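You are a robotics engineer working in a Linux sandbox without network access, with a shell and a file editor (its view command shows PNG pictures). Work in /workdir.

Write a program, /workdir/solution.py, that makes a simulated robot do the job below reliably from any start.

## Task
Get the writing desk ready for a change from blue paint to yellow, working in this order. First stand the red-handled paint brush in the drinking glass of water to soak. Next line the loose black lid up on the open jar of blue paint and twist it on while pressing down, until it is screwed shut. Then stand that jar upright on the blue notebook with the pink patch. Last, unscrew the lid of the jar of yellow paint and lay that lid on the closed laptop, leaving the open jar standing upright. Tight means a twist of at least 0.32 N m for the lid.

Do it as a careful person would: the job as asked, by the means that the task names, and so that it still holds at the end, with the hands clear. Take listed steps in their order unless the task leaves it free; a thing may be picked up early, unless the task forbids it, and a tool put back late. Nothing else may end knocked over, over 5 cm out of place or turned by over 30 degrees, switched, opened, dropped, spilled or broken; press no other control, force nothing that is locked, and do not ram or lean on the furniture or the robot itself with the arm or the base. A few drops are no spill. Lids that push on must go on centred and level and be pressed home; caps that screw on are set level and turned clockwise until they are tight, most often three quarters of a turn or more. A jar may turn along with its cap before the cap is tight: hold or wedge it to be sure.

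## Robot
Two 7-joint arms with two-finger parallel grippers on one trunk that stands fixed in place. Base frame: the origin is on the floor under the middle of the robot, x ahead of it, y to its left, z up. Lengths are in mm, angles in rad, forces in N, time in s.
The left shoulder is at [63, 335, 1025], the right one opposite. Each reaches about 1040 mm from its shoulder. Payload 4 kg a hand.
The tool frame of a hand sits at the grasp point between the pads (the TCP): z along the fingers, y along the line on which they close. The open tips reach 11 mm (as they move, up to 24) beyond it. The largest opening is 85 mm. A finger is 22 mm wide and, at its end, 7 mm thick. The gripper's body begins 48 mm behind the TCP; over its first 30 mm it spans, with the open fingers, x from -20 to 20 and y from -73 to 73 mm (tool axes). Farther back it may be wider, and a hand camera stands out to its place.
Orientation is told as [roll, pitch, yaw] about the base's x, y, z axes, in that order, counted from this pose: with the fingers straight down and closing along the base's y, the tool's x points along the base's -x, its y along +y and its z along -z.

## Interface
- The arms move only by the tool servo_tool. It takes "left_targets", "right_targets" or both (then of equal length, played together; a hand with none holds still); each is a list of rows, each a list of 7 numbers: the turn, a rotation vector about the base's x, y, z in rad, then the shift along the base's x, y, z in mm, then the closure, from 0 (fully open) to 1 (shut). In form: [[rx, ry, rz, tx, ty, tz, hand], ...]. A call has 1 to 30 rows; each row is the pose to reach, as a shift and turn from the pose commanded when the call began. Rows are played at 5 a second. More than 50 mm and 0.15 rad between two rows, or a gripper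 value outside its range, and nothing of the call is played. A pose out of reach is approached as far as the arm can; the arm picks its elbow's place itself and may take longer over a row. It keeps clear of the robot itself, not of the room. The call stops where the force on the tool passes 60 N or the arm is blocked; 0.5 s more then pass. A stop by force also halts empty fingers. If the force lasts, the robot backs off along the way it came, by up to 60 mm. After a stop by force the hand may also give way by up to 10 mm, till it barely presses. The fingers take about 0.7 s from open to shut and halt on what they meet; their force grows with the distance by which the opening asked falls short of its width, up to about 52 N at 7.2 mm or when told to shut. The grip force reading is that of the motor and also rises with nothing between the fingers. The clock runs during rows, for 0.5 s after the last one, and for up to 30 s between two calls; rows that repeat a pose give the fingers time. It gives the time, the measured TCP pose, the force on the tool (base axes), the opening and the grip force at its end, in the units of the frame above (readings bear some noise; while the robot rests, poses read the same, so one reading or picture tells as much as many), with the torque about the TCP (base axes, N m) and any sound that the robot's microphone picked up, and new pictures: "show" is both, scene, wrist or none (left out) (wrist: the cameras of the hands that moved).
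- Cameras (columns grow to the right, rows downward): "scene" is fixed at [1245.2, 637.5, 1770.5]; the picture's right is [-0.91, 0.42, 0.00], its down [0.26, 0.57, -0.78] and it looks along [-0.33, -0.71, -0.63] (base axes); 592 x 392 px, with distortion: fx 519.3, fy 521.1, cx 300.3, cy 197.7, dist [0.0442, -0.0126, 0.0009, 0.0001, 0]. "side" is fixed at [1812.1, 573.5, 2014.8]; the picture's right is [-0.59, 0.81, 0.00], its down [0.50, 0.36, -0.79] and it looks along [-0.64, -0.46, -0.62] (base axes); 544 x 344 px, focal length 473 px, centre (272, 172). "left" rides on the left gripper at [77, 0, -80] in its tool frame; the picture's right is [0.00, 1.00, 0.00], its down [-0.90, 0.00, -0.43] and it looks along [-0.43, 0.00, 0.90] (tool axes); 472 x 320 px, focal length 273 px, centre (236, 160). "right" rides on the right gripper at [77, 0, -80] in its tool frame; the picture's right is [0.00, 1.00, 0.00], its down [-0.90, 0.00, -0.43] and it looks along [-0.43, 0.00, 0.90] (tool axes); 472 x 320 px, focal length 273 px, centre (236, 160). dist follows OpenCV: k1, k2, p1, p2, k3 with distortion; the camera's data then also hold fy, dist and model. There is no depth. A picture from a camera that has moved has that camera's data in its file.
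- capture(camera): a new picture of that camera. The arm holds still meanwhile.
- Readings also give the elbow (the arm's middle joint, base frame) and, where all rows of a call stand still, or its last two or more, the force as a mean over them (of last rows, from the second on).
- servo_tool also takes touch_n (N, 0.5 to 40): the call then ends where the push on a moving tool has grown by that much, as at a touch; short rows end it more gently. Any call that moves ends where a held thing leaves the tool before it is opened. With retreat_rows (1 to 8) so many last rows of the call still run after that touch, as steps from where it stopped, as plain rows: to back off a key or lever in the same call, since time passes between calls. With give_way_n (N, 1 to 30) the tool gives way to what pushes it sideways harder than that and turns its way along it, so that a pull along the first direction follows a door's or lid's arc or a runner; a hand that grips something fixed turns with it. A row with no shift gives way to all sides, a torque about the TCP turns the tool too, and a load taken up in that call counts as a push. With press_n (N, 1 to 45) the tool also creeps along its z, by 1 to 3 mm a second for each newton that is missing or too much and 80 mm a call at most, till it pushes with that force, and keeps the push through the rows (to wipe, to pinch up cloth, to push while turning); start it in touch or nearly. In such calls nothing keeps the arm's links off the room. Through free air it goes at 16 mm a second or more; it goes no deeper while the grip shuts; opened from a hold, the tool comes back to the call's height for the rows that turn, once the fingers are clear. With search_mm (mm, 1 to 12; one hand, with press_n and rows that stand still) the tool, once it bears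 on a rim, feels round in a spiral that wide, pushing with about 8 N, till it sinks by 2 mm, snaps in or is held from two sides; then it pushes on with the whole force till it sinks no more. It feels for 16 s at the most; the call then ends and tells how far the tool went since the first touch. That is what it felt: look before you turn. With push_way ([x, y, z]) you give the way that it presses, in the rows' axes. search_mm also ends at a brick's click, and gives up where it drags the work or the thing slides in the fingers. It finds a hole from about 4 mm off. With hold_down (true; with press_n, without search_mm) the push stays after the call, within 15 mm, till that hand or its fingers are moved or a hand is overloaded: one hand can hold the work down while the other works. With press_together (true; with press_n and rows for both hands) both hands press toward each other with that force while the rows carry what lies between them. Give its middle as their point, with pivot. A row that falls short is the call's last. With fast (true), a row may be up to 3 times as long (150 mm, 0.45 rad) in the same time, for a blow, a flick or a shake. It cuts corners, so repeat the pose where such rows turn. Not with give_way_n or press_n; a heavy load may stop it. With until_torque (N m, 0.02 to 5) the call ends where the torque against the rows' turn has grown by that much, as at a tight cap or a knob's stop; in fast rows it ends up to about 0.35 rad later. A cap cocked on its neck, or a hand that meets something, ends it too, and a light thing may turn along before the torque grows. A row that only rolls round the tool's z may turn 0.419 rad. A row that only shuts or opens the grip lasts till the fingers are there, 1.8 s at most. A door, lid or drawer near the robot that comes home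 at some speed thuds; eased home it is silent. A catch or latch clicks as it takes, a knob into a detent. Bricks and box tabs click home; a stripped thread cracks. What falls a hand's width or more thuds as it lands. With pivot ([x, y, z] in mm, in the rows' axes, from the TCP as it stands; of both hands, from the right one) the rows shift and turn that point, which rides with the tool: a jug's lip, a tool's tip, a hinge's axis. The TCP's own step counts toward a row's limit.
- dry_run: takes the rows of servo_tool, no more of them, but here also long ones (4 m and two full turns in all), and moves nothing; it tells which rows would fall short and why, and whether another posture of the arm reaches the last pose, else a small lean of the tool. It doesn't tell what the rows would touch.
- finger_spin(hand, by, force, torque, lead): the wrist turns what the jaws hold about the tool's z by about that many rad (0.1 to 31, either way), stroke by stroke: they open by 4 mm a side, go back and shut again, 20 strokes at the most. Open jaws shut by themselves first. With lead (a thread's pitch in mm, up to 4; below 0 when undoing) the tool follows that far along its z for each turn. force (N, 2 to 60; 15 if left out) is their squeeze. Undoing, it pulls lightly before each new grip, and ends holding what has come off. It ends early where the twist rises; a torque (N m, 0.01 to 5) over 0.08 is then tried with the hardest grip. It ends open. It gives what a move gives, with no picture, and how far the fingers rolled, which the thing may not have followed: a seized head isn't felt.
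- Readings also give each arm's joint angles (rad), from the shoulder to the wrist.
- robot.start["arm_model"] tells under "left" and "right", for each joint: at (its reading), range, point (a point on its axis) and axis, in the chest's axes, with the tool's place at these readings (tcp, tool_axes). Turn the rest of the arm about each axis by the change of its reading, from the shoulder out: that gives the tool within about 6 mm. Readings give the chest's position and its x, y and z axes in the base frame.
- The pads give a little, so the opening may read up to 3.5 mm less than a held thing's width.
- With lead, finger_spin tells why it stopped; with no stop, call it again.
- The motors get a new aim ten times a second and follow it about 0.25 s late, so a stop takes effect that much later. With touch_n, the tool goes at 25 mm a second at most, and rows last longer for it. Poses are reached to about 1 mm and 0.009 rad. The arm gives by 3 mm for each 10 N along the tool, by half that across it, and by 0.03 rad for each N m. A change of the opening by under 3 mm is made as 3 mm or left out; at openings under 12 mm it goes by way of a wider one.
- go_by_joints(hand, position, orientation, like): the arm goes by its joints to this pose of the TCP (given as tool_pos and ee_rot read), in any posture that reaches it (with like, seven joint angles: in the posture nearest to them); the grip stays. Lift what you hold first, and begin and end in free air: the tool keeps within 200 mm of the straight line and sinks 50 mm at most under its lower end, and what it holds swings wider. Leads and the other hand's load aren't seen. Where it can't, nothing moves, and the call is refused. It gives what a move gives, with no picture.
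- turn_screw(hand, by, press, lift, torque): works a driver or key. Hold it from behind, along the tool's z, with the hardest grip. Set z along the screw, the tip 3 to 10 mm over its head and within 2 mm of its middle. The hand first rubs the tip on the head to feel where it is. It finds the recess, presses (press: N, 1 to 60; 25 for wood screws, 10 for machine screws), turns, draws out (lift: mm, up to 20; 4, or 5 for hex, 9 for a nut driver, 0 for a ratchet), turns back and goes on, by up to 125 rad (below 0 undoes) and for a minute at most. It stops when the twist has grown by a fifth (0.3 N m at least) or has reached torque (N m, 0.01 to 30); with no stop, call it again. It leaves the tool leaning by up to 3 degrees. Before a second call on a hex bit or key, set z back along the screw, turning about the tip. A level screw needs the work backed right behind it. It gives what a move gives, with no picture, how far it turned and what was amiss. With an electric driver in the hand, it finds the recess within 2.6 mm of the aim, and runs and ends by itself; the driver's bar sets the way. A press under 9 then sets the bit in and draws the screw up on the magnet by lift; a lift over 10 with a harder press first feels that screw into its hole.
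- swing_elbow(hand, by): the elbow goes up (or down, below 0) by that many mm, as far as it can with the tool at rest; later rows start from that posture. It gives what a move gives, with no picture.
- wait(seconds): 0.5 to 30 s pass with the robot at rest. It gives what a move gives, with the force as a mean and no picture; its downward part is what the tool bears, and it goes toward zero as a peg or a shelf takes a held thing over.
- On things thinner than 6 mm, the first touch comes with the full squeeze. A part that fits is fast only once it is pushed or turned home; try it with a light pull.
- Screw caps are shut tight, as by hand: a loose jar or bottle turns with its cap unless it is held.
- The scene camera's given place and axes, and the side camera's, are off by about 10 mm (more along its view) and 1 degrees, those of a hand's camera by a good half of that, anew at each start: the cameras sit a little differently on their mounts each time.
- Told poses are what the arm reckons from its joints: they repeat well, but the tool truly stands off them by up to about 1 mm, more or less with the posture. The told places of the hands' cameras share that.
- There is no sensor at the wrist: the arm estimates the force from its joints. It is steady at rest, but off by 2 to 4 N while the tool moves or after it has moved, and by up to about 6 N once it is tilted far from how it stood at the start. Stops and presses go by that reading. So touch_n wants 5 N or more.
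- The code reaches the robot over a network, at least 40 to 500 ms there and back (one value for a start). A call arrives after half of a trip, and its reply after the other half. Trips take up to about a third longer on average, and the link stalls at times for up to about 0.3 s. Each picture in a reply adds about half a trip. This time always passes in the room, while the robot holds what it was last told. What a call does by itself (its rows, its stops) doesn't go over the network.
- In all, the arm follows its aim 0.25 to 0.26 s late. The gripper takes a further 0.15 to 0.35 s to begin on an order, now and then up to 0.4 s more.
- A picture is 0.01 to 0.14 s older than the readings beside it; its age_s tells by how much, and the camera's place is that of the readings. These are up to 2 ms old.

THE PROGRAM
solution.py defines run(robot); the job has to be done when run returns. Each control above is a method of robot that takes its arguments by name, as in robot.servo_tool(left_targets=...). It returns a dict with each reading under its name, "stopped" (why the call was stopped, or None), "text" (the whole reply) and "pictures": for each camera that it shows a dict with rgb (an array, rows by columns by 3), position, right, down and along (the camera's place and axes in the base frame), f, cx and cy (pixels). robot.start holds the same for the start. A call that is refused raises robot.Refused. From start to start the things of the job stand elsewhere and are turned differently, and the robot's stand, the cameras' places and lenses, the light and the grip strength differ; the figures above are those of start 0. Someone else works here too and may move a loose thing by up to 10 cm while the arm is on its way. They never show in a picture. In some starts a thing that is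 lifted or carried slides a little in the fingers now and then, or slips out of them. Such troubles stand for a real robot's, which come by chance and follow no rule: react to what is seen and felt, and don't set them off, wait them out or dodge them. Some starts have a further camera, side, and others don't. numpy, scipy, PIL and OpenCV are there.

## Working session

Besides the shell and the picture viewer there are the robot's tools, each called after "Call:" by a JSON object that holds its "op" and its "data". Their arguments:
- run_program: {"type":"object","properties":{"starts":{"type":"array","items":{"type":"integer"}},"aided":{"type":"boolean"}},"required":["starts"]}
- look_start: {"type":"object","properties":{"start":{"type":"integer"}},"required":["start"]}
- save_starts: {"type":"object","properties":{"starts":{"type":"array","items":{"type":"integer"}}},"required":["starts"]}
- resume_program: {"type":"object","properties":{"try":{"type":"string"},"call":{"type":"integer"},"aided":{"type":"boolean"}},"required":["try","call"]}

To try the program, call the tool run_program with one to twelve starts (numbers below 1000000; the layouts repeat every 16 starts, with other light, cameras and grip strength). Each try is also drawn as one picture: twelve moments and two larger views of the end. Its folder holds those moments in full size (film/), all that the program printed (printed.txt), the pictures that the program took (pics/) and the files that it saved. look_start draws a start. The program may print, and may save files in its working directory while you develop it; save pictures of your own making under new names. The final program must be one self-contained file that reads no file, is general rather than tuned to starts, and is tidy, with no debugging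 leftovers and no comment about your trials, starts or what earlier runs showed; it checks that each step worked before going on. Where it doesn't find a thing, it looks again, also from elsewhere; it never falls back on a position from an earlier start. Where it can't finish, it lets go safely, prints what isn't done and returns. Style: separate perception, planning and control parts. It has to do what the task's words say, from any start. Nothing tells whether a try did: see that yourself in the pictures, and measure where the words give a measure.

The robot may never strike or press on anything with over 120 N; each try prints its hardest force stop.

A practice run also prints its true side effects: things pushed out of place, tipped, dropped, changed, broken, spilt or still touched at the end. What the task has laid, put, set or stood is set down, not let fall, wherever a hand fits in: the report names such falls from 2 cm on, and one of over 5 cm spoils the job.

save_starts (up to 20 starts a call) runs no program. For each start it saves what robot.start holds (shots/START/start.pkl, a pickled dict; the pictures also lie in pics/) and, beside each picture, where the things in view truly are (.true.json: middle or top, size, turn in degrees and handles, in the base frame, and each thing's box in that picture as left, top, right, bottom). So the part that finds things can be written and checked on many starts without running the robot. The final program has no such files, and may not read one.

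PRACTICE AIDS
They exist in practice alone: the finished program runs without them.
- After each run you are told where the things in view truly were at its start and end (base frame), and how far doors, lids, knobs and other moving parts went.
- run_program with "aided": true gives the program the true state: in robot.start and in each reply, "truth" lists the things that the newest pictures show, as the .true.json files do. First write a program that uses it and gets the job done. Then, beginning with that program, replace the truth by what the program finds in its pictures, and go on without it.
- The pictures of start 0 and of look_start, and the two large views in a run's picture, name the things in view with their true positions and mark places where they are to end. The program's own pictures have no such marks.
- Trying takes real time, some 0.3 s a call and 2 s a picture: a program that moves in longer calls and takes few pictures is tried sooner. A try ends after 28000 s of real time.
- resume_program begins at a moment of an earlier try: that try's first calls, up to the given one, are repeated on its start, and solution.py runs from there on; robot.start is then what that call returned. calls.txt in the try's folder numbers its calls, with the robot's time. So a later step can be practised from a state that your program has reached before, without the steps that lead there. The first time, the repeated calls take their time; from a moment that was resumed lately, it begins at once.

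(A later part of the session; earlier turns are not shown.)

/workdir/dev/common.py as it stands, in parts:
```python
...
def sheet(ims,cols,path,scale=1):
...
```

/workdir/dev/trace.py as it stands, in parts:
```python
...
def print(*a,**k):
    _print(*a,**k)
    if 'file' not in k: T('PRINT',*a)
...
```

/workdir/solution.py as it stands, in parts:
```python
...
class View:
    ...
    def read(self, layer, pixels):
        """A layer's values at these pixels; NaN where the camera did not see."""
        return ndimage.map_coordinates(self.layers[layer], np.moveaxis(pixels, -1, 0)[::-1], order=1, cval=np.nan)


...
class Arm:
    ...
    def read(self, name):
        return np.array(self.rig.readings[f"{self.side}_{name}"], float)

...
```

View /workdir/runs/063_start7045/film.png

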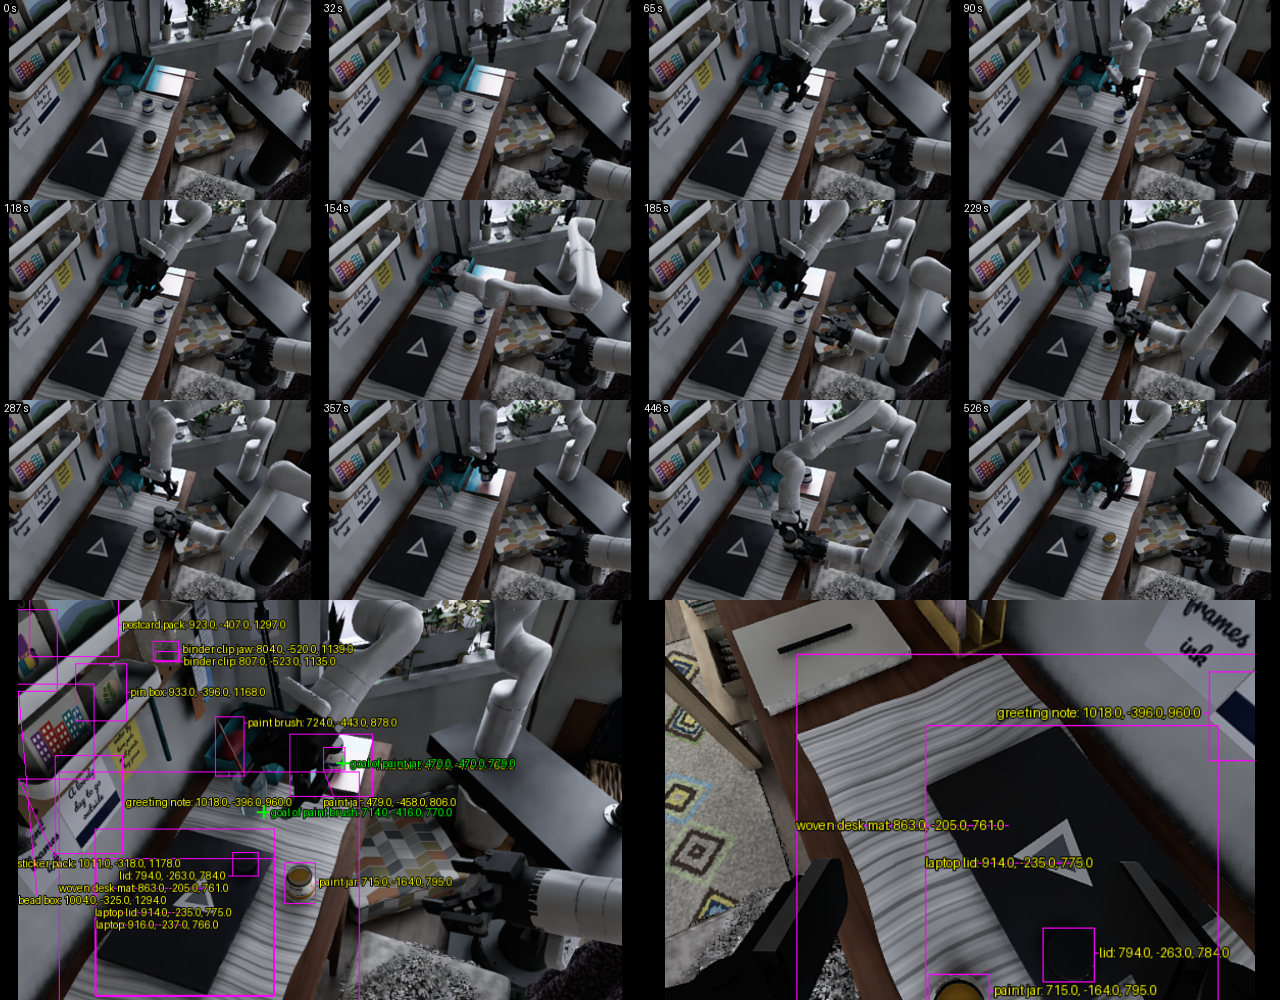

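View /workdir/runs/063_start7129/film.png

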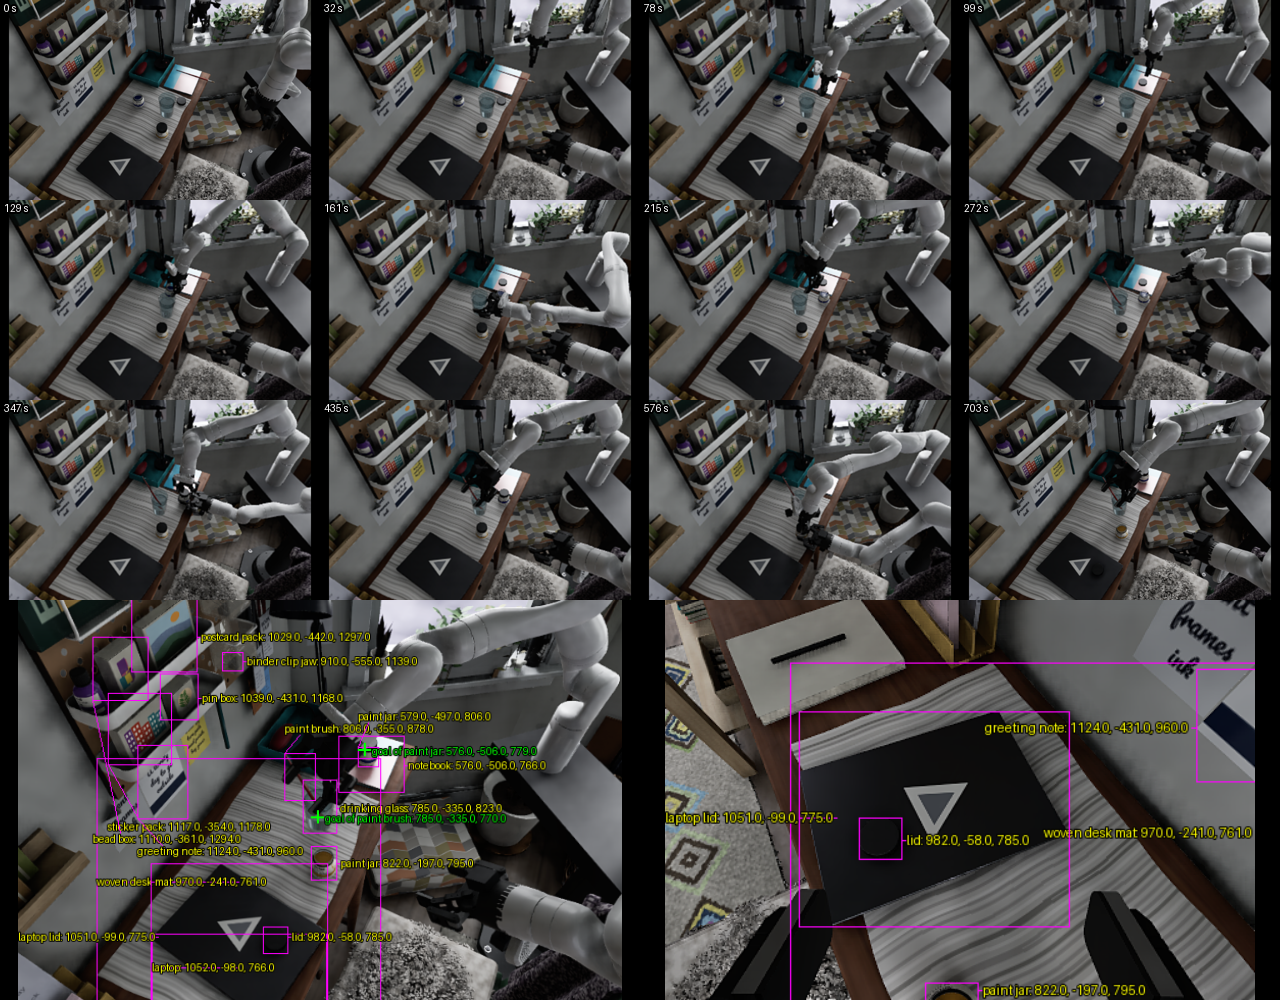

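Call:
{"op": "run_program", "data": {"starts": [7178,7195,7207,7217,7235,7246]}}

```text
start 7178: the program ran to its end; ended at 575 s after 319 calls; force stops 0; side effects: none; picture: runs/064_start7178/film.png
truly, at the start (base frame, mm): paint brush middle [469.0, -532.0, 776.0], turned -135.0 degrees; water glass top [914.0, -375.0, 770.0], turned 160.0 degrees; paint jar middle [740.0, -367.0, 795.0], turned -153.0 degrees; notebook middle [541.0, -541.0, 766.0], turned 138.0 degrees; paint jar middle [786.0, -234.0, 795.0], turned 135.0 degrees; laptop middle [1119.0, -180.0, 766.0], turned -60.0 degrees; desk lamp arm middle [621.0, -737.0, 1034.0], turned to -0.3 degrees (shut -10.0, open 80.0); desk lamp head middle [683.0, -682.0, 1223.0], turned to 0.0 degrees (shut -50.0, open 10.0); desk lamp switch middle [598.0, -670.0, 795.0], turned to -0.0 degrees (shut 0.0, open 50.0); charm drawing middle [567.0, -878.0, 1145.0], turned 171.0 degrees; charm drawing middle [568.0, -878.0, 1009.0], turned 171.0 degrees; potted snake plant middle [375.0, -847.0, 895.0], turned 135.0 degrees; desk lamp middle [617.0, -695.0, 789.0], turned 135.0 degrees; fair pass middle [777.0, -742.0, 1220.0], turned -135.0 degrees; fair pass middle [763.0, -728.0, 1285.0], turned -135.0 degrees; fair pass middle [800.0, -694.0, 1250.0], turned -135.0 degrees
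truly, at the end (base frame, mm): paint brush middle [943.0, -377.0, 878.0], turned -96.0 degrees; water glass top [913.0, -375.0, 770.0], turned 160.0 degrees; paint jar middle [545.0, -526.0, 806.0], turned -123.0 degrees; notebook middle [541.0, -541.0, 766.0], turned 138.0 degrees; paint jar middle [786.0, -235.0, 795.0], turned 135.0 degrees; laptop middle [1119.0, -180.0, 766.0], turned -60.0 degrees; pin box middle [1004.0, -467.0, 1168.0], turned -135.0 degrees; sticker pack middle [1082.0, -389.0, 1178.0], turned -135.0 degrees; drinking glass middle [913.0, -375.0, 823.0], turned 160.0 degrees; woven desk mat middle [934.0, -276.0, 761.0], its own corners [[1313.0, -157.0, 761.0], [1058.0, 103.0, 761.0], [561.0, -384.0, 761.0], [812.0, -645.0, 761.0]], 100% lying open; bead box middle [1075.0, -396.0, 1294.0], turned -135.0 degrees; postcard pack middle [993.0, -477.0, 1297.0], turned -135.0 degrees; lid middle [1043.0, -136.0, 785.0], turned 35.0 degrees; greeting note middle [1089.0, -466.0, 960.0], turned -135.0 degrees; binder clip jaw middle [875.0, -590.0, 1139.0], turned to -0.0 degrees (shut 0.0, open 30.0); brush pen middle [926.0, -578.0, 995.0], turned -135.0 degrees
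truly, parts that move: desk lamp arm turns from -10 (shut) to 80 (open) degrees: -0.3 at the start, -0.3 to -0.3 on the way, -0.3 at the end; desk lamp head turns from -50 (shut) to 10 (open) degrees: 0 at the start, 0 to 0.1 on the way, 0.1 at the end; desk lamp switch turns from 0 (shut) to 50 (open) degrees: -0 at the start, -0 to -0 on the way, -0 at the end; binder clip jaw turns from 0 (shut) to 30 (open) degrees: -0 at the start, -0 to -0 on the way, -0 at the end; binder clip jaw turns from 0 (shut) to 30 (open) degrees: -0 at the start, -0 to -0 on the way, -0 at the end; binder clip jaw turns from 0 (shut) to 30 (open) degrees: -0 at the start, -0 to -0 on the way, -0 at the end; binder clip jaw turns from 0 (shut) to 30 (open) degrees: -0 at the start, -0 to -0 on the way, -0 at the end; binder clip jaw turns from 0 (shut) to 30 (open) degrees: -0 at the start, -0 to -0 on the way, -0 at the end
All steps are done.

start 7195: the program ran to its end; ended at 643 s after 326 calls; force stops 0; side effects: none; picture: runs/064_start7195/film.png
truly, at the start (base frame, mm): paint brush middle [469.0, -532.0, 776.0], turned -135.0 degrees; water glass top [733.0, -358.0, 770.0], turned 47.0 degrees; paint jar middle [809.0, -474.0, 795.0], turned -35.0 degrees; notebook middle [541.0, -541.0, 766.0], turned 138.0 degrees; paint jar middle [785.0, -234.0, 795.0], turned 135.0 degrees; laptop middle [1012.0, -129.0, 766.0], turned 150.0 degrees; desk lamp arm middle [621.0, -737.0, 1034.0], turned to -0.3 degrees (shut -10.0, open 80.0); desk lamp switch middle [598.0, -670.0, 795.0], turned to -0.0 degrees (shut 0.0, open 50.0); lid middle [616.0, -389.0, 769.0], turned 134.0 degrees; potted snake plant middle [375.0, -847.0, 895.0], turned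 135.0 degrees; desk lamp middle [617.0, -695.0, 789.0], turned 135.0 degrees; stone middle [305.0, -813.0, 807.0], turned 171.0 degrees; lid middle [786.0, -234.0, 826.0], turned 135.0 degrees; desk lamp head middle [683.0, -682.0, 1223.0], turned to 0.0 degrees (shut -50.0, open 10.0); charm drawing middle [568.0, -878.0, 1009.0], turned 171.0 degrees; desk tray middle [686.0, -679.0, 783.0], turned 135.0 degrees
truly, at the end (base frame, mm): paint brush middle [750.0, -382.0, 878.0], turned -134.0 degrees; water glass top [733.0, -358.0, 770.0], turned 47.0 degrees; paint jar middle [553.0, -536.0, 806.0], turned -25.0 degrees; notebook middle [541.0, -541.0, 766.0], turned 138.0 degrees; paint jar middle [785.0, -234.0, 795.0], turned 135.0 degrees; laptop middle [1012.0, -129.0, 766.0], turned 150.0 degrees; pin box middle [1004.0, -467.0, 1168.0], turned -135.0 degrees; sticker pack middle [1082.0, -389.0, 1178.0], turned -135.0 degrees; lid middle [905.0, -136.0, 785.0], turned 101.0 degrees; drinking glass middle [733.0, -358.0, 823.0], turned 47.0 degrees; woven desk mat middle [934.0, -276.0, 761.0], its own corners [[1313.0, -157.0, 761.0], [1058.0, 103.0, 761.0], [558.0, -386.0, 761.0], [812.0, -645.0, 761.0]], 100% lying open; bead box middle [1075.0, -396.0, 1294.0], turned -135.0 degrees; postcard pack middle [993.0, -477.0, 1297.0], turned -135.0 degrees; laptop lid middle [1013.0, -128.0, 775.0], turned to -0.0 degrees (shut 0.0, open 105.0); greeting note middle [1089.0, -466.0, 960.0], turned -135.0 degrees; binder clip jaw middle [875.0, -590.0, 1139.0], turned to -0.0 degrees (shut 0.0, open 30.0)
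truly, parts that move: desk lamp arm turns from -10 (shut) to 80 (open) degrees: -0.3 at the start, -0.3 to -0.3 on the way, -0.3 at the end; desk lamp switch turns from 0 (shut) to 50 (open) degrees: -0 at the start, -0 to -0 on the way, -0 at the end; desk lamp head turns from -50 (shut) to 10 (open) degrees: 0 at the start, 0 to 0.1 on the way, 0.1 at the end; binder clip jaw turns from 0 (shut) to 30 (open) degrees: -0 at the start, -0 to -0 on the way, -0 at the end; binder clip jaw turns from 0 (shut) to 30 (open) degrees: -0 at the start, -0 to -0 on the way, -0 at the end; binder clip jaw turns from 0 (shut) to 30 (open) degrees: -0 at the start, -0 to -0 on the way, -0 at the end; binder clip jaw turns from 0 (shut) to 30 (open) degrees: -0 at the start, -0 to -0 on the way, -0 at the end; laptop lid turns from 0 (shut) to 105 (open) degrees: -0 at the start, -0 to -0 on the way, -0 at the end
All steps are done.

start 7207: the program ran to its end; ended at 713 s after 361 calls; force stops 0; side effects: none; picture: runs/064_start7207/film.png
truly, at the start (base frame, mm): paint brush middle [469.0, -532.0, 776.0], turned -135.0 degrees; water glass top [717.0, -436.0, 770.0], turned -21.0 degrees; paint jar middle [653.0, -311.0, 795.0], turned -152.0 degrees; notebook middle [541.0, -541.0, 766.0], turned 138.0 degrees; paint jar middle [785.0, -234.0, 795.0], turned 135.0 degrees; laptop middle [996.0, -317.0, 766.0], turned 53.0 degrees; knitted scarf middle [349.0, 177.0, 699.0], its own corners [[333.0, 95.0, 504.0], [515.0, 234.0, 557.0], [347.0, 238.0, 382.0], [291.0, 152.0, 388.0]], 12% lying open; desk lamp arm middle [621.0, -737.0, 1034.0], turned to -0.3 degrees (shut -10.0, open 80.0); potted snake plant middle [375.0, -847.0,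 895.0], turned 135.0 degrees; window planter middle [106.0, -762.0, 915.0], turned 171.0 degrees; stone middle [305.0, -813.0, 807.0], turned 171.0 degrees; desk lamp head middle [683.0, -682.0, 1223.0], turned to 0.0 degrees (shut -50.0, open 10.0); lid middle [615.0, -389.0, 769.0], turned 135.0 degrees; desk lamp switch middle [598.0, -670.0, 795.0], turned to -0.0 degrees (shut 0.0, open 50.0)
truly, at the end (base frame, mm): paint brush middle [739.0, -456.0, 878.0], turned -131.0 degrees; water glass top [717.0, -436.0, 770.0], turned -21.0 degrees; paint jar middle [556.0, -526.0, 806.0], turned -98.0 degrees; notebook middle [541.0, -541.0, 766.0], turned 138.0 degrees; paint jar middle [785.0, -234.0, 795.0], turned 135.0 degrees; laptop middle [996.0, -317.0, 766.0], turned 53.0 degrees; pin box middle [1004.0, -467.0, 1168.0], turned -135.0 degrees; sticker pack middle [1082.0, -389.0, 1178.0], turned -135.0 degrees; lid middle [896.0, -362.0, 784.0], turned 94.0 degrees; woven desk mat middle [934.0, -276.0, 761.0], its own corners [[1313.0, -157.0, 761.0], [1058.0, 103.0, 761.0], [558.0, -386.0, 761.0], [812.0, -645.0, 761.0]], 100% lying open; laptop lid middle [998.0, -319.0, 775.0], turned to -0.0 degrees (shut 0.0, open 105.0); drinking glass middle [717.0, -435.0, 823.0], turned -21.0 degrees; bead box middle [1075.0, -396.0, 1294.0], turned -135.0 degrees; postcard pack middle [993.0, -477.0, 1297.0], turned -135.0 degrees; greeting note middle [1089.0, -466.0, 960.0], turned -135.0 degrees; binder clip jaw middle [875.0, -590.0, 1139.0], turned to -0.0 degrees (shut 0.0, open 30.0)
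truly, parts that move: desk lamp arm turns from -10 (shut) to 80 (open) degrees: -0.3 at the start, -0.3 to -0.3 on the way, -0.3 at the end; desk lamp head turns from -50 (shut) to 10 (open) degrees: 0 at the start, 0 to 0.4 on the way, 0.4 at the end; desk lamp switch turns from 0 (shut) to 50 (open) degrees: -0 at the start, -0 to -0 on the way, -0 at the end; binder clip jaw turns from 0 (shut) to 30 (open) degrees: -0 at the start, -0 to -0 on the way, -0 at the end; binder clip jaw turns from 0 (shut) to 30 (open) degrees: -0 at the start, -0 to -0 on the way, -0 at the end; binder clip jaw turns from 0 (shut) to 30 (open) degrees: -0 at the start, -0 to -0 on the way, -0 at the end; binder clip jaw turns from 0 (shut) to 30 (open) degrees: -0 at the start, -0 to -0 on the way, -0 at the end; laptop lid turns from 0 (shut) to 105 (open) degrees: -0 at the start, -0 to -0 on the way, -0 at the end
While trying to screw the lid onto the blue jar: the lid has slid up in the fingers.
All steps are done.

start 7217: the program ran to its end; ended at 578 s after 319 calls; force stops 0; side effects: none; picture: runs/064_start7217/film.png
truly, at the start (base frame, mm): paint brush middle [469.0, -532.0, 776.0], turned -135.0 degrees; water glass top [822.0, -355.0, 770.0], turned -57.0 degrees; paint jar middle [872.0, -442.0, 795.0], turned 55.0 degrees; notebook middle [541.0, -541.0, 766.0], turned 138.0 degrees; paint jar middle [786.0, -234.0, 795.0], turned 135.0 degrees; laptop middle [1021.0, -124.0, 766.0], turned -55.0 degrees; desk lamp arm middle [621.0, -737.0, 1034.0], turned to -0.3 degrees (shut -10.0, open 80.0); desk lamp switch middle [598.0, -670.0, 795.0], turned to -0.0 degrees (shut 0.0, open 50.0); lid middle [616.0, -390.0, 769.0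], turned 133.0 degrees; desk lamp head middle [683.0, -682.0, 1223.0], turned to 0.0 degrees (shut -50.0, open 10.0); desk lamp middle [617.0, -695.0, 789.0], turned 135.0 degrees; potted snake plant middle [375.0, -847.0, 895.0], turned 135.0 degrees; charm drawing middle [568.0, -878.0, 1009.0], turned 171.0 degrees; desk tray middle [686.0, -679.0, 783.0], turned 135.0 degrees; stone middle [305.0, -813.0, 807.0], turned 171.0 degrees; fair pass middle [777.0, -742.0, 1220.0], turned -135.0 degrees
truly, at the end (base frame, mm): paint brush middle [846.0, -371.0, 878.0], turned -133.0 degrees; water glass top [822.0, -355.0, 770.0], turned -57.0 degrees; paint jar middle [547.0, -511.0, 806.0], turned 59.0 degrees; notebook middle [541.0, -541.0, 766.0], turned 138.0 degrees; paint jar middle [786.0, -234.0, 795.0], turned 135.0 degrees; laptop middle [1021.0, -124.0, 766.0], turned -55.0 degrees; drinking glass middle [822.0, -355.0, 823.0], turned -57.0 degrees; pin box middle [1004.0, -467.0, 1168.0], turned -135.0 degrees; sticker pack middle [1082.0, -389.0, 1178.0], turned -135.0 degrees; woven desk mat middle [934.0, -276.0, 761.0], its own corners [[1313.0, -157.0, 761.0], [1058.0, 103.0, 761.0], [561.0, -386.0, 761.0], [812.0, -645.0, 761.0]], 100% lying open; lid middle [924.0, -77.0, 785.0], turned 74.0 degrees; bead box middle [1075.0, -396.0, 1294.0], turned -135.0 degrees; postcard pack middle [993.0, -477.0, 1297.0], turned -135.0 degrees; greeting note middle [1089.0, -466.0, 960.0], turned -135.0 degrees; binder clip jaw middle [875.0, -590.0, 1139.0], turned to -0.0 degrees (shut 0.0, open 30.0); brush pen middle [926.0, -578.0, 995.0], turned -135.0 degrees
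truly, parts that move: desk lamp arm turns from -10 (shut) to 80 (open) degrees: -0.3 at the start, -0.3 to -0.3 on the way, -0.3 at the end; desk lamp switch turns from 0 (shut) to 50 (open) degrees: -0 at the start, -0 to -0 on the way, -0 at the end; desk lamp head turns from -50 (shut) to 10 (open) degrees: 0 at the start, 0 to 0.2 on the way, 0.2 at the end; binder clip jaw turns from 0 (shut) to 30 (open) degrees: -0 at the start, -0 to -0 on the way, -0 at the end; binder clip jaw turns from 0 (shut) to 30 (open) degrees: -0 at the start, -0 to -0 on the way, -0 at the end; binder clip jaw turns from 0 (shut) to 30 (open) degrees: -0 at the start, -0 to -0 on the way, -0 at the end; binder clip jaw turns from 0 (shut) to 30 (open) degrees: -0 at the start, -0 to -0 on the way, -0 at the end; binder clip jaw turns from 0 (shut) to 30 (open) degrees: -0 at the start, -0 to -0 on the way, -0 at the end
While trying to stand the brush in the glass: the right hand lost what it held.
All steps are done.

start 7235: the program ran to its end; ended at 508 s after 287 calls; force stops 0; side effects: none; picture: runs/064_start7235/film.png
truly, at the start (base frame, mm): paint brush middle [433.0, -497.0, 776.0], turned -135.0 degrees; water glass top [825.0, -371.0, 770.0], turned -179.0 degrees; paint jar middle [675.0, -250.0, 795.0], turned 116.0 degrees; notebook middle [506.0, -506.0, 766.0], turned 138.0 degrees; paint jar middle [750.0, -199.0, 795.0], turned 135.0 degrees; laptop middle [1048.0, -127.0, 766.0], turned -52.0 degrees; desk lamp arm middle [586.0, -702.0, 1034.0], turned to -0.3 degrees (shut -10.0, open 80.0); desk lamp head middle [648.0, -646.0, 1223.0], turned to 0.0 degrees (shut -50.0, open 10.0); charm drawing middle [532.0, -843.0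, 1145.0], turned 171.0 degrees; charm drawing middle [533.0, -843.0, 1009.0], turned 171.0 degrees; potted snake plant middle [340.0, -812.0, 895.0], turned 135.0 degrees; desk lamp switch middle [562.0, -634.0, 795.0], turned to -0.0 degrees (shut 0.0, open 50.0); charm drawing middle [531.0, -843.0, 1284.0], turned 171.0 degrees; fair pass middle [742.0, -706.0, 1220.0], turned -135.0 degrees; fair pass middle [728.0, -692.0, 1285.0], turned -135.0 degrees; knitted scarf middle [314.0, 213.0, 699.0], its own corners [[298.0, 130.0, 504.0], [480.0, 269.0, 557.0], [312.0, 273.0, 382.0], [256.0, 187.0, 388.0]], 12% lying open
truly, at the end (base frame, mm): paint brush middle [854.0, -376.0, 878.0], turned -101.0 degrees; water glass top [825.0, -371.0, 770.0], turned -179.0 degrees; paint jar middle [515.0, -491.0, 806.0], turned 138.0 degrees; notebook middle [506.0, -506.0, 766.0], turned 138.0 degrees; paint jar middle [750.0, -199.0, 795.0], turned 134.0 degrees; laptop middle [1048.0, -127.0, 766.0], turned -52.0 degrees; pin box middle [969.0, -431.0, 1168.0], turned -135.0 degrees; sticker pack middle [1047.0, -354.0, 1178.0], turned -135.0 degrees; drinking glass middle [825.0, -371.0, 823.0], turned -179.0 degrees; lid middle [925.0, -82.0, 785.0], turned 81.0 degrees; woven desk mat middle [899.0, -241.0, 761.0], its own corners [[1278.0, -122.0, 761.0], [1023.0, 138.0, 761.0], [524.0, -351.0, 761.0], [777.0, -610.0, 761.0]], 100% lying open; bead box middle [1039.0, -361.0, 1294.0], turned -135.0 degrees; postcard pack middle [958.0, -442.0, 1297.0], turned -135.0 degrees; greeting note middle [1053.0, -431.0, 960.0], turned -135.0 degrees; binder clip jaw middle [839.0, -555.0, 1139.0], turned to -0.0 degrees (shut 0.0, open 30.0); binder clip middle [842.0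, -558.0, 1135.0], turned 135.0 degrees
truly, parts that move: desk lamp arm turns from -10 (shut) to 80 (open) degrees: -0.3 at the start, -0.3 to -0.3 on the way, -0.3 at the end; desk lamp head turns from -50 (shut) to 10 (open) degrees: 0 at the start, 0 to 0.2 on the way, 0.2 at the end; desk lamp switch turns from 0 (shut) to 50 (open) degrees: -0 at the start, -0 to -0 on the way, -0 at the end; binder clip jaw turns from 0 (shut) to 30 (open) degrees: -0 at the start, -0 to -0 on the way, -0 at the end; binder clip jaw turns from 0 (shut) to 30 (open) degrees: -0 at the start, -0 to -0 on the way, -0 at the end; binder clip jaw turns from 0 (shut) to 30 (open) degrees: -0 at the start, -0 to -0 on the way, -0 at the end; binder clip jaw turns from 0 (shut) to 30 (open) degrees: -0 at the start, -0 to -0 on the way, -0 at the end; writing desk drawer slides from 0 (shut) to 270 (open) mm: 0 at the start, 0 to 0 on the way, 0 at the end
All steps are done.

start 7246: the program ran to its end; ended at 564 s after 326 calls; force stops 0; side effects: none; picture: runs/064_start7246/film.png
truly, at the start (base frame, mm): paint brush middle [433.0, -497.0, 776.0], turned -135.0 degrees; water glass top [758.0, -417.0, 770.0], turned -11.0 degrees; paint jar middle [862.0, -319.0, 795.0], turned 171.0 degrees; notebook middle [506.0, -506.0, 766.0], turned 138.0 degrees; paint jar middle [750.0, -198.0, 795.0], turned 135.0 degrees; laptop middle [1032.0, -171.0, 766.0], turned -57.0 degrees; desk lamp arm middle [586.0, -702.0, 1034.0], turned to -0.3 degrees (shut -10.0, open 80.0); desk lamp head middle [648.0, -646.0, 1223.0], turned to 0.0 degrees (shut -50.0, open 10.0); charm drawing middle [532.0, -843.0, 1145.0], turned 171.0 degrees; desk lamp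 switch middle [562.0, -634.0, 795.0], turned to -0.0 degrees (shut 0.0, open 50.0); charm drawing middle [533.0, -843.0, 1009.0], turned 171.0 degrees; fair pass middle [728.0, -692.0, 1285.0], turned -135.0 degrees; fair pass middle [742.0, -706.0, 1220.0], turned -135.0 degrees; fair pass middle [764.0, -658.0, 1250.0], turned -135.0 degrees; potted snake plant middle [340.0, -812.0, 895.0], turned 135.0 degrees; charm drawing middle [531.0, -843.0, 1284.0], turned 171.0 degrees
truly, at the end (base frame, mm): paint brush middle [785.0, -427.0, 878.0], turned -113.0 degrees; water glass top [758.0, -417.0, 770.0], turned -10.0 degrees; paint jar middle [518.0, -492.0, 806.0], turned 148.0 degrees; notebook middle [506.0, -506.0, 766.0], turned 138.0 degrees; paint jar middle [751.0, -198.0, 795.0], turned 136.0 degrees; laptop middle [1032.0, -171.0, 766.0], turned -57.0 degrees; pin box middle [969.0, -431.0, 1168.0], turned -135.0 degrees; sticker pack middle [1047.0, -354.0, 1178.0], turned -135.0 degrees; lid middle [941.0, -129.0, 784.0], turned 78.0 degrees; woven desk mat middle [898.0, -241.0, 761.0], its own corners [[1278.0, -121.0, 761.0], [1023.0, 138.0, 761.0], [523.0, -351.0, 761.0], [777.0, -610.0, 761.0]], 100% lying open; drinking glass middle [758.0, -417.0, 823.0], turned -10.0 degrees; bead box middle [1039.0, -361.0, 1294.0], turned -135.0 degrees; postcard pack middle [958.0, -442.0, 1297.0], turned -135.0 degrees; greeting note middle [1053.0, -431.0, 960.0], turned -135.0 degrees; binder clip jaw middle [839.0, -555.0, 1139.0], turned to -0.0 degrees (shut 0.0, open 30.0); brush pen middle [891.0, -543.0, 995.0], turned -135.0 degrees
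truly, parts that move: desk lamp arm turns from -10 (shut) to 80 (open) degrees: -0.3 at the start, -0.3 to -0.3 on the way, -0.3 at the end; desk lamp head turns from -50 (shut) to 10 (open) degrees: 0 at the start, 0 to 0.3 on the way, 0.3 at the end; desk lamp switch turns from 0 (shut) to 50 (open) degrees: -0 at the start, -0 to -0 on the way, -0 at the end; binder clip jaw turns from 0 (shut) to 30 (open) degrees: -0 at the start, -0 to -0 on the way, -0 at the end; binder clip jaw turns from 0 (shut) to 30 (open) degrees: -0 at the start, -0 to -0 on the way, -0 at the end; binder clip jaw turns from 0 (shut) to 30 (open) degrees: -0 at the start, -0 to -0 on the way, -0 at the end; binder clip jaw turns from 0 (shut) to 30 (open) degrees: -0 at the start, -0 to -0 on the way, -0 at the end; laptop lid turns from 0 (shut) to 105 (open) degrees: -0 at the start, -0 to -0 on the way, -0 at the end
While trying to stand the brush in the glass: the blue jar has slipped or was held up on the way.
All steps are done.
```

```bash
cd /workdir; cmp solution.py dev/final_v7.py && echo same; python3 -m pyflakes solution.py 2>&1 | head; grep -n -i -E "trial|start [0-9]|layout|debug|open\(|truth|pickle" solution.py; python3 - <<'E'
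import ast,re
s=open('/workdir/solution.py').read(); t=ast.parse(s)
names=set()
for n in ast.walk(t):
    if isinstance(n,(ast.FunctionDef,ast.ClassDef)): names.add(n.name)
for n in t.body:
    if isinstance(n,ast.Assign):
        for x in ast.walk(n):
            if isinstance(x,ast.Name) and isinstance(x.ctx,ast.Store): names.add(x.id)
print([n for n in names if len(re.findall(r'\b'+n+r'\b',s))<2])
E
grep -n -i -E "stop|left the|lost" runs/064_start7217/calls.txt | head; ls runs/064_start7217 runs/064_start7217/film; ls runs/064_start7217/pics | head -80 | tr '\n' ' '
```

```text
same
python3.13: No module named pyflakes
1734:    def yellow_jar_open(self):
['__getitem__']
runs/064_start7217:
calls.txt
film
film.png
pics
printed.txt
solution.py

runs/064_start7217/film:
00_0s.png
01_34s.png
02_67s.png
03_93s.png
04_124s.png
05_154s.png
06_194s.png
07_241s.png
08_307s.png
09_382s.png
10_474s.png
11_578s.png
000_left.json 000_left.png 000_right.json 000_right.png 000_scene.json 000_scene.png 000_side.json 000_side.png 004_right.json 004_right.png 012_left.json 012_left.png 014_left.json 014_left.png 017_left.json 017_left.png 019_left.json 019_left.png 022_left.json 022_left.png 025_right.json 025_right.png 027_right.json 027_right.png 030_right.json 030_right.png 032_right.json 032_right.png 035_right.json 035_right.png 037_right.json 037_right.png 041_right.json 041_right.png 055_left.json 055_left.png 058_right.json 058_right.png 060_right.json 060_right.png 063_right.json 063_right.png 065_right.json 065_right.png 067_right.json 067_right.png 070_right.json 070_right.png 074_right.json 074_right.png 102_left.json 102_left.png 104_right.json 104_right.png 107_right.json 107_right.png 109_right.json 109_right.png 111_right.json 111_right.png 113_right.json 113_right.png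 115_right.json 115_right.png 119_right.json 119_right.png 127_left.json 127_left.png 130_left.json 130_left.png 137_left.json 137_left.png 139_right.json 139_right.png 141_right.json 141_right.png 143_right.json 143_right.png 146_right.json 146_right.png 
```

View /workdir/runs/064_start7217/film.png

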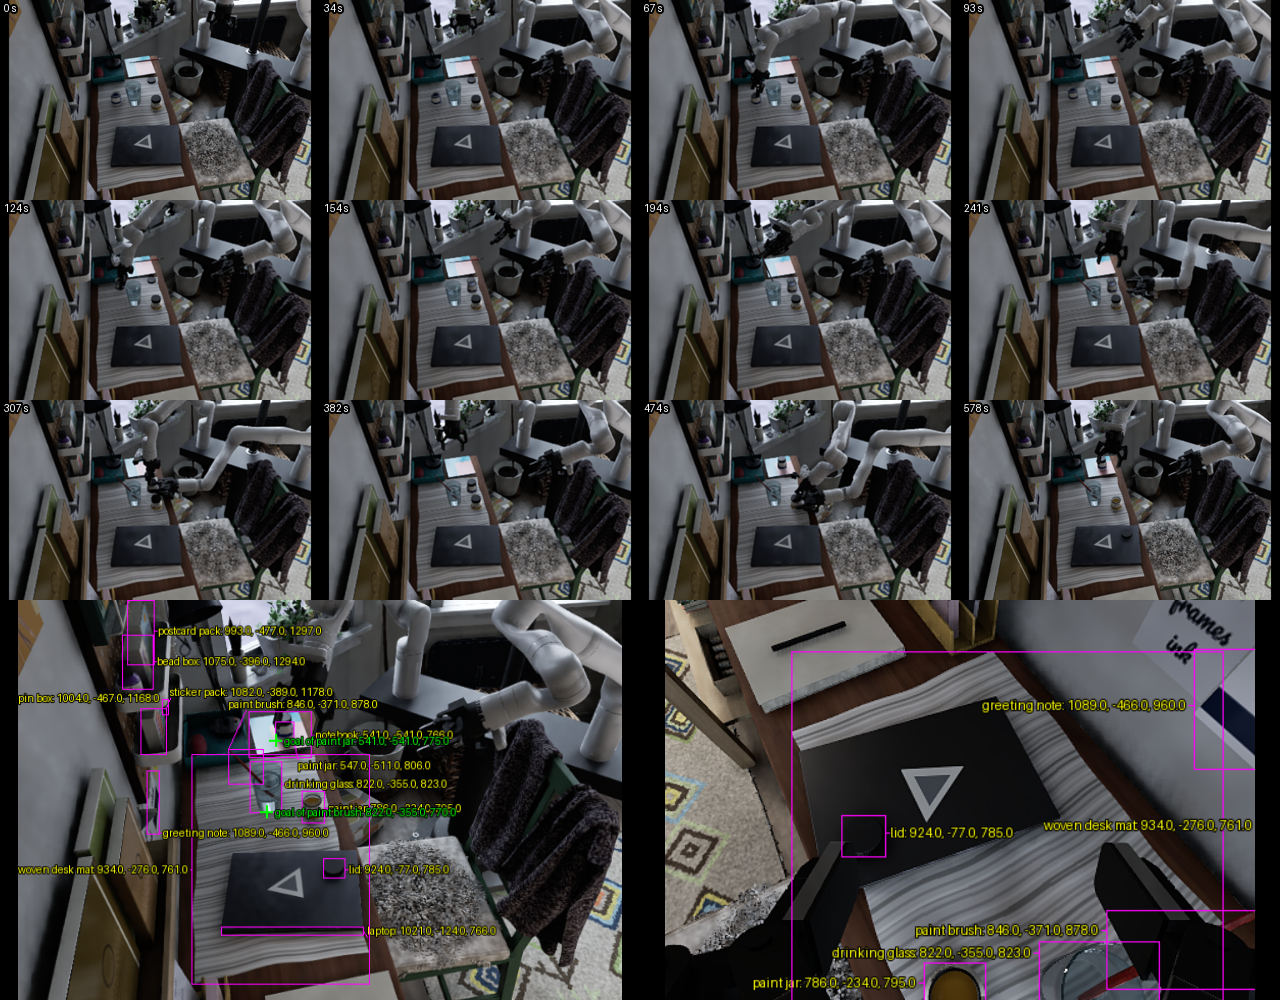

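View /workdir/runs/064_start7207/film.png

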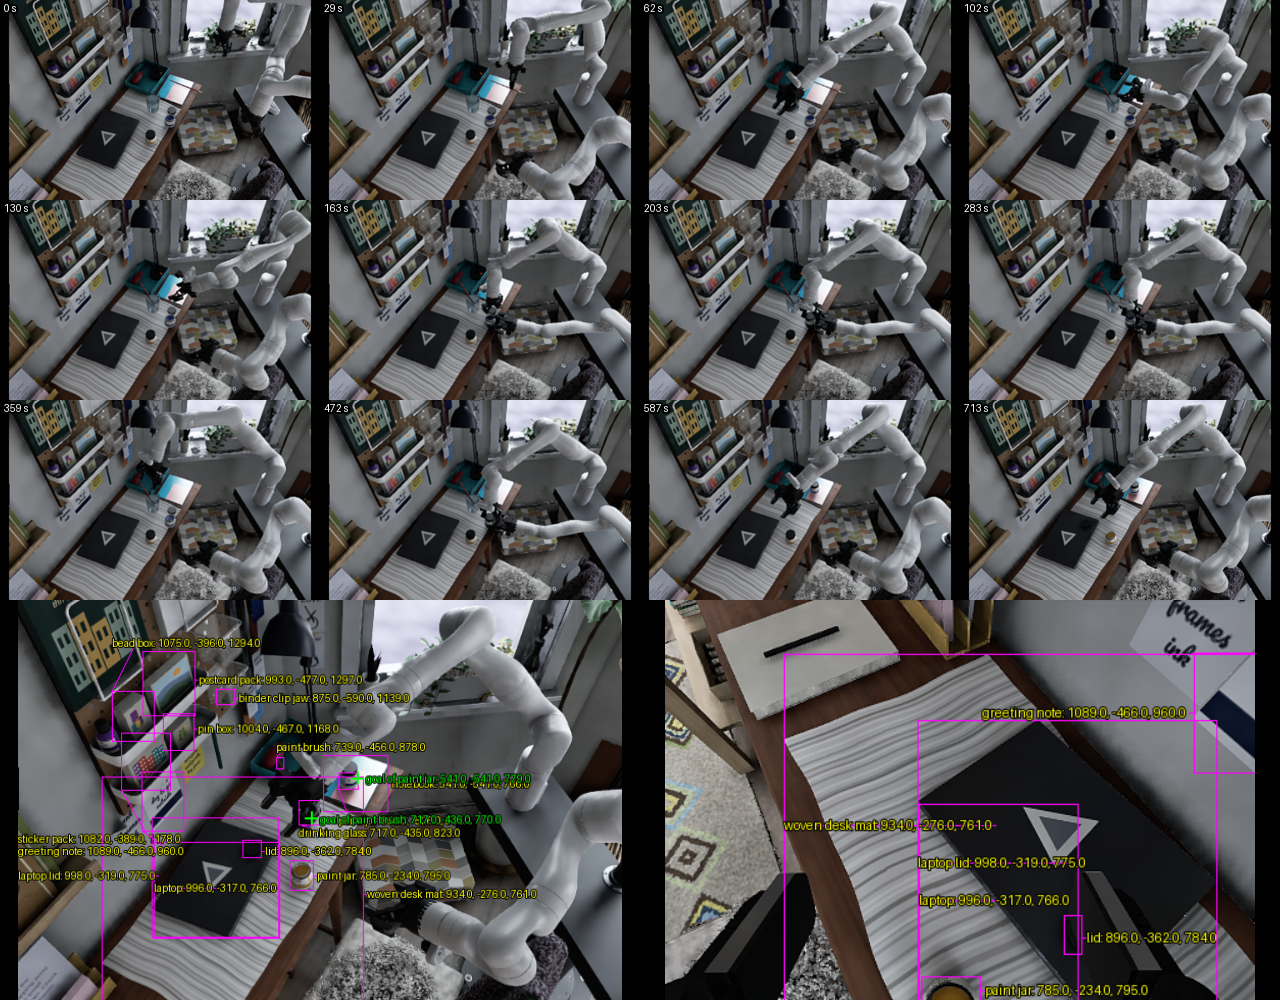

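View /workdir/runs/064_start7246/film.png

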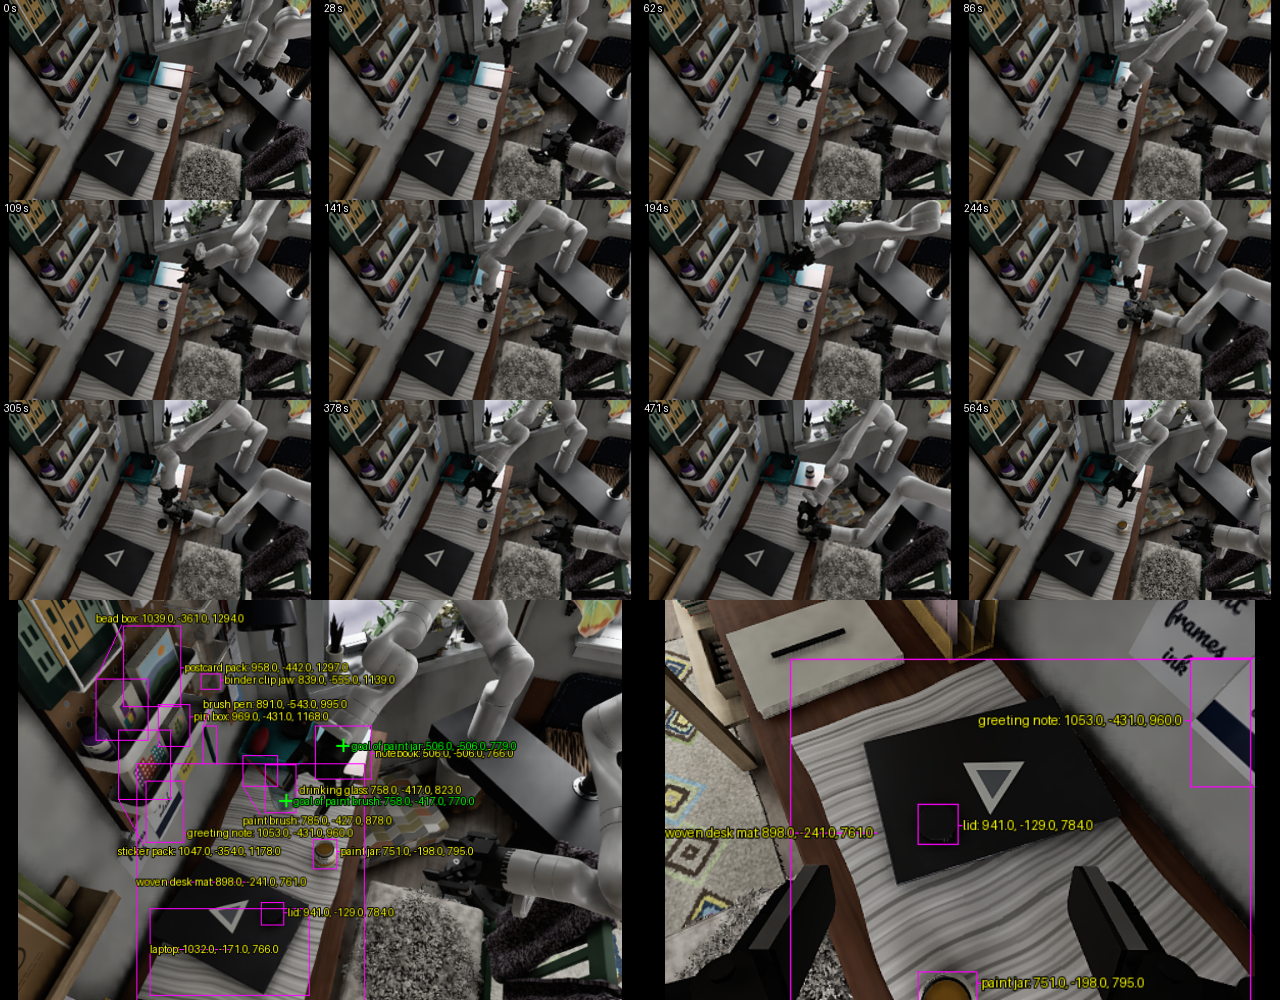

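```bash
cd /workdir/dev; python3 - <<'E'
from common import *
R='/workdir/runs/064_start7217/pics/'
sheet([cv2.imread(R+n+'.png')[...,::-1] for n in ('041_right','074_right','119_right','055_left')],2,'/workdir/dev/look7217.png',1.2)
E
sed -n '/^4[0-9] /p;/^5[0-5] /p' ../runs/064_start7217/calls.txt | tr '\n' ';'
```

```text
40 74.5 s servo_tool;41 76.7 s servo_tool;42 78.8 s servo_tool;43 80.8 s servo_tool;44 83.6 s servo_tool;45 83.7 s capture;46 86.2 s servo_tool;47 86.2 s capture;48 91.0 s servo_tool;49 91.0 s capture;50 92.7 s servo_tool;51 92.8 s capture;52 95.8 s servo_tool;53 95.9 s capture;54 97.3 s servo_tool;55 97.4 s capture;
```

View /workdir/dev/look7217.png

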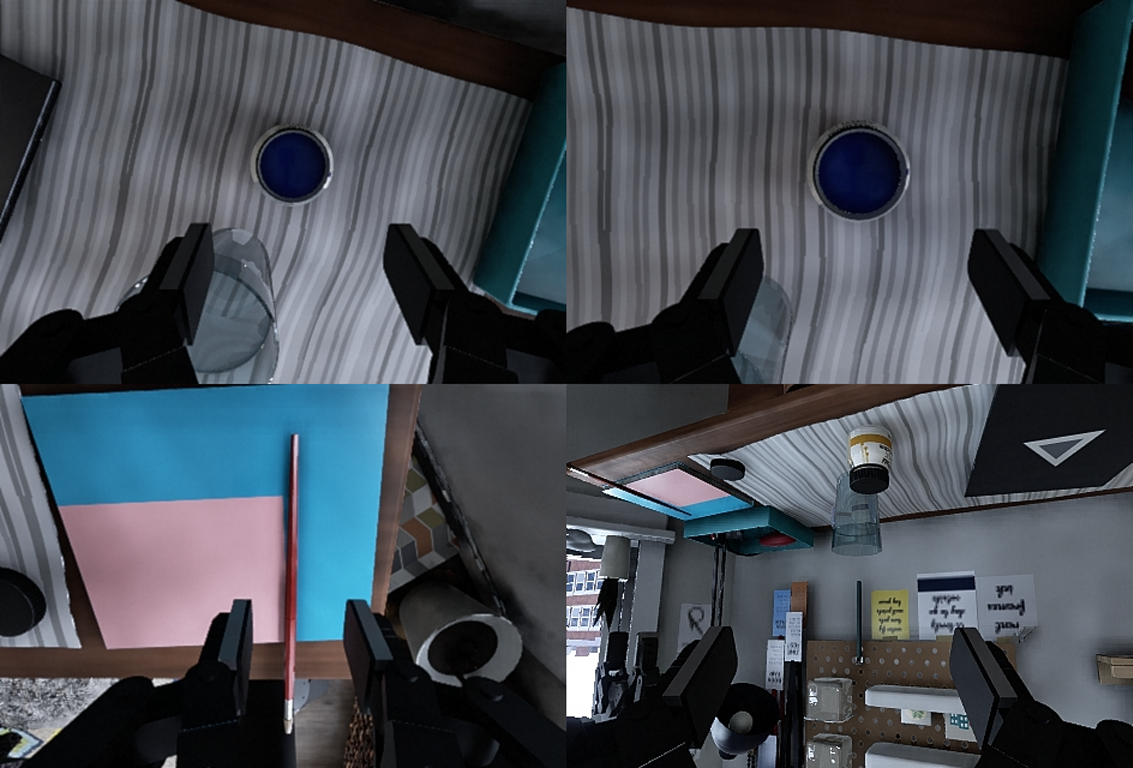

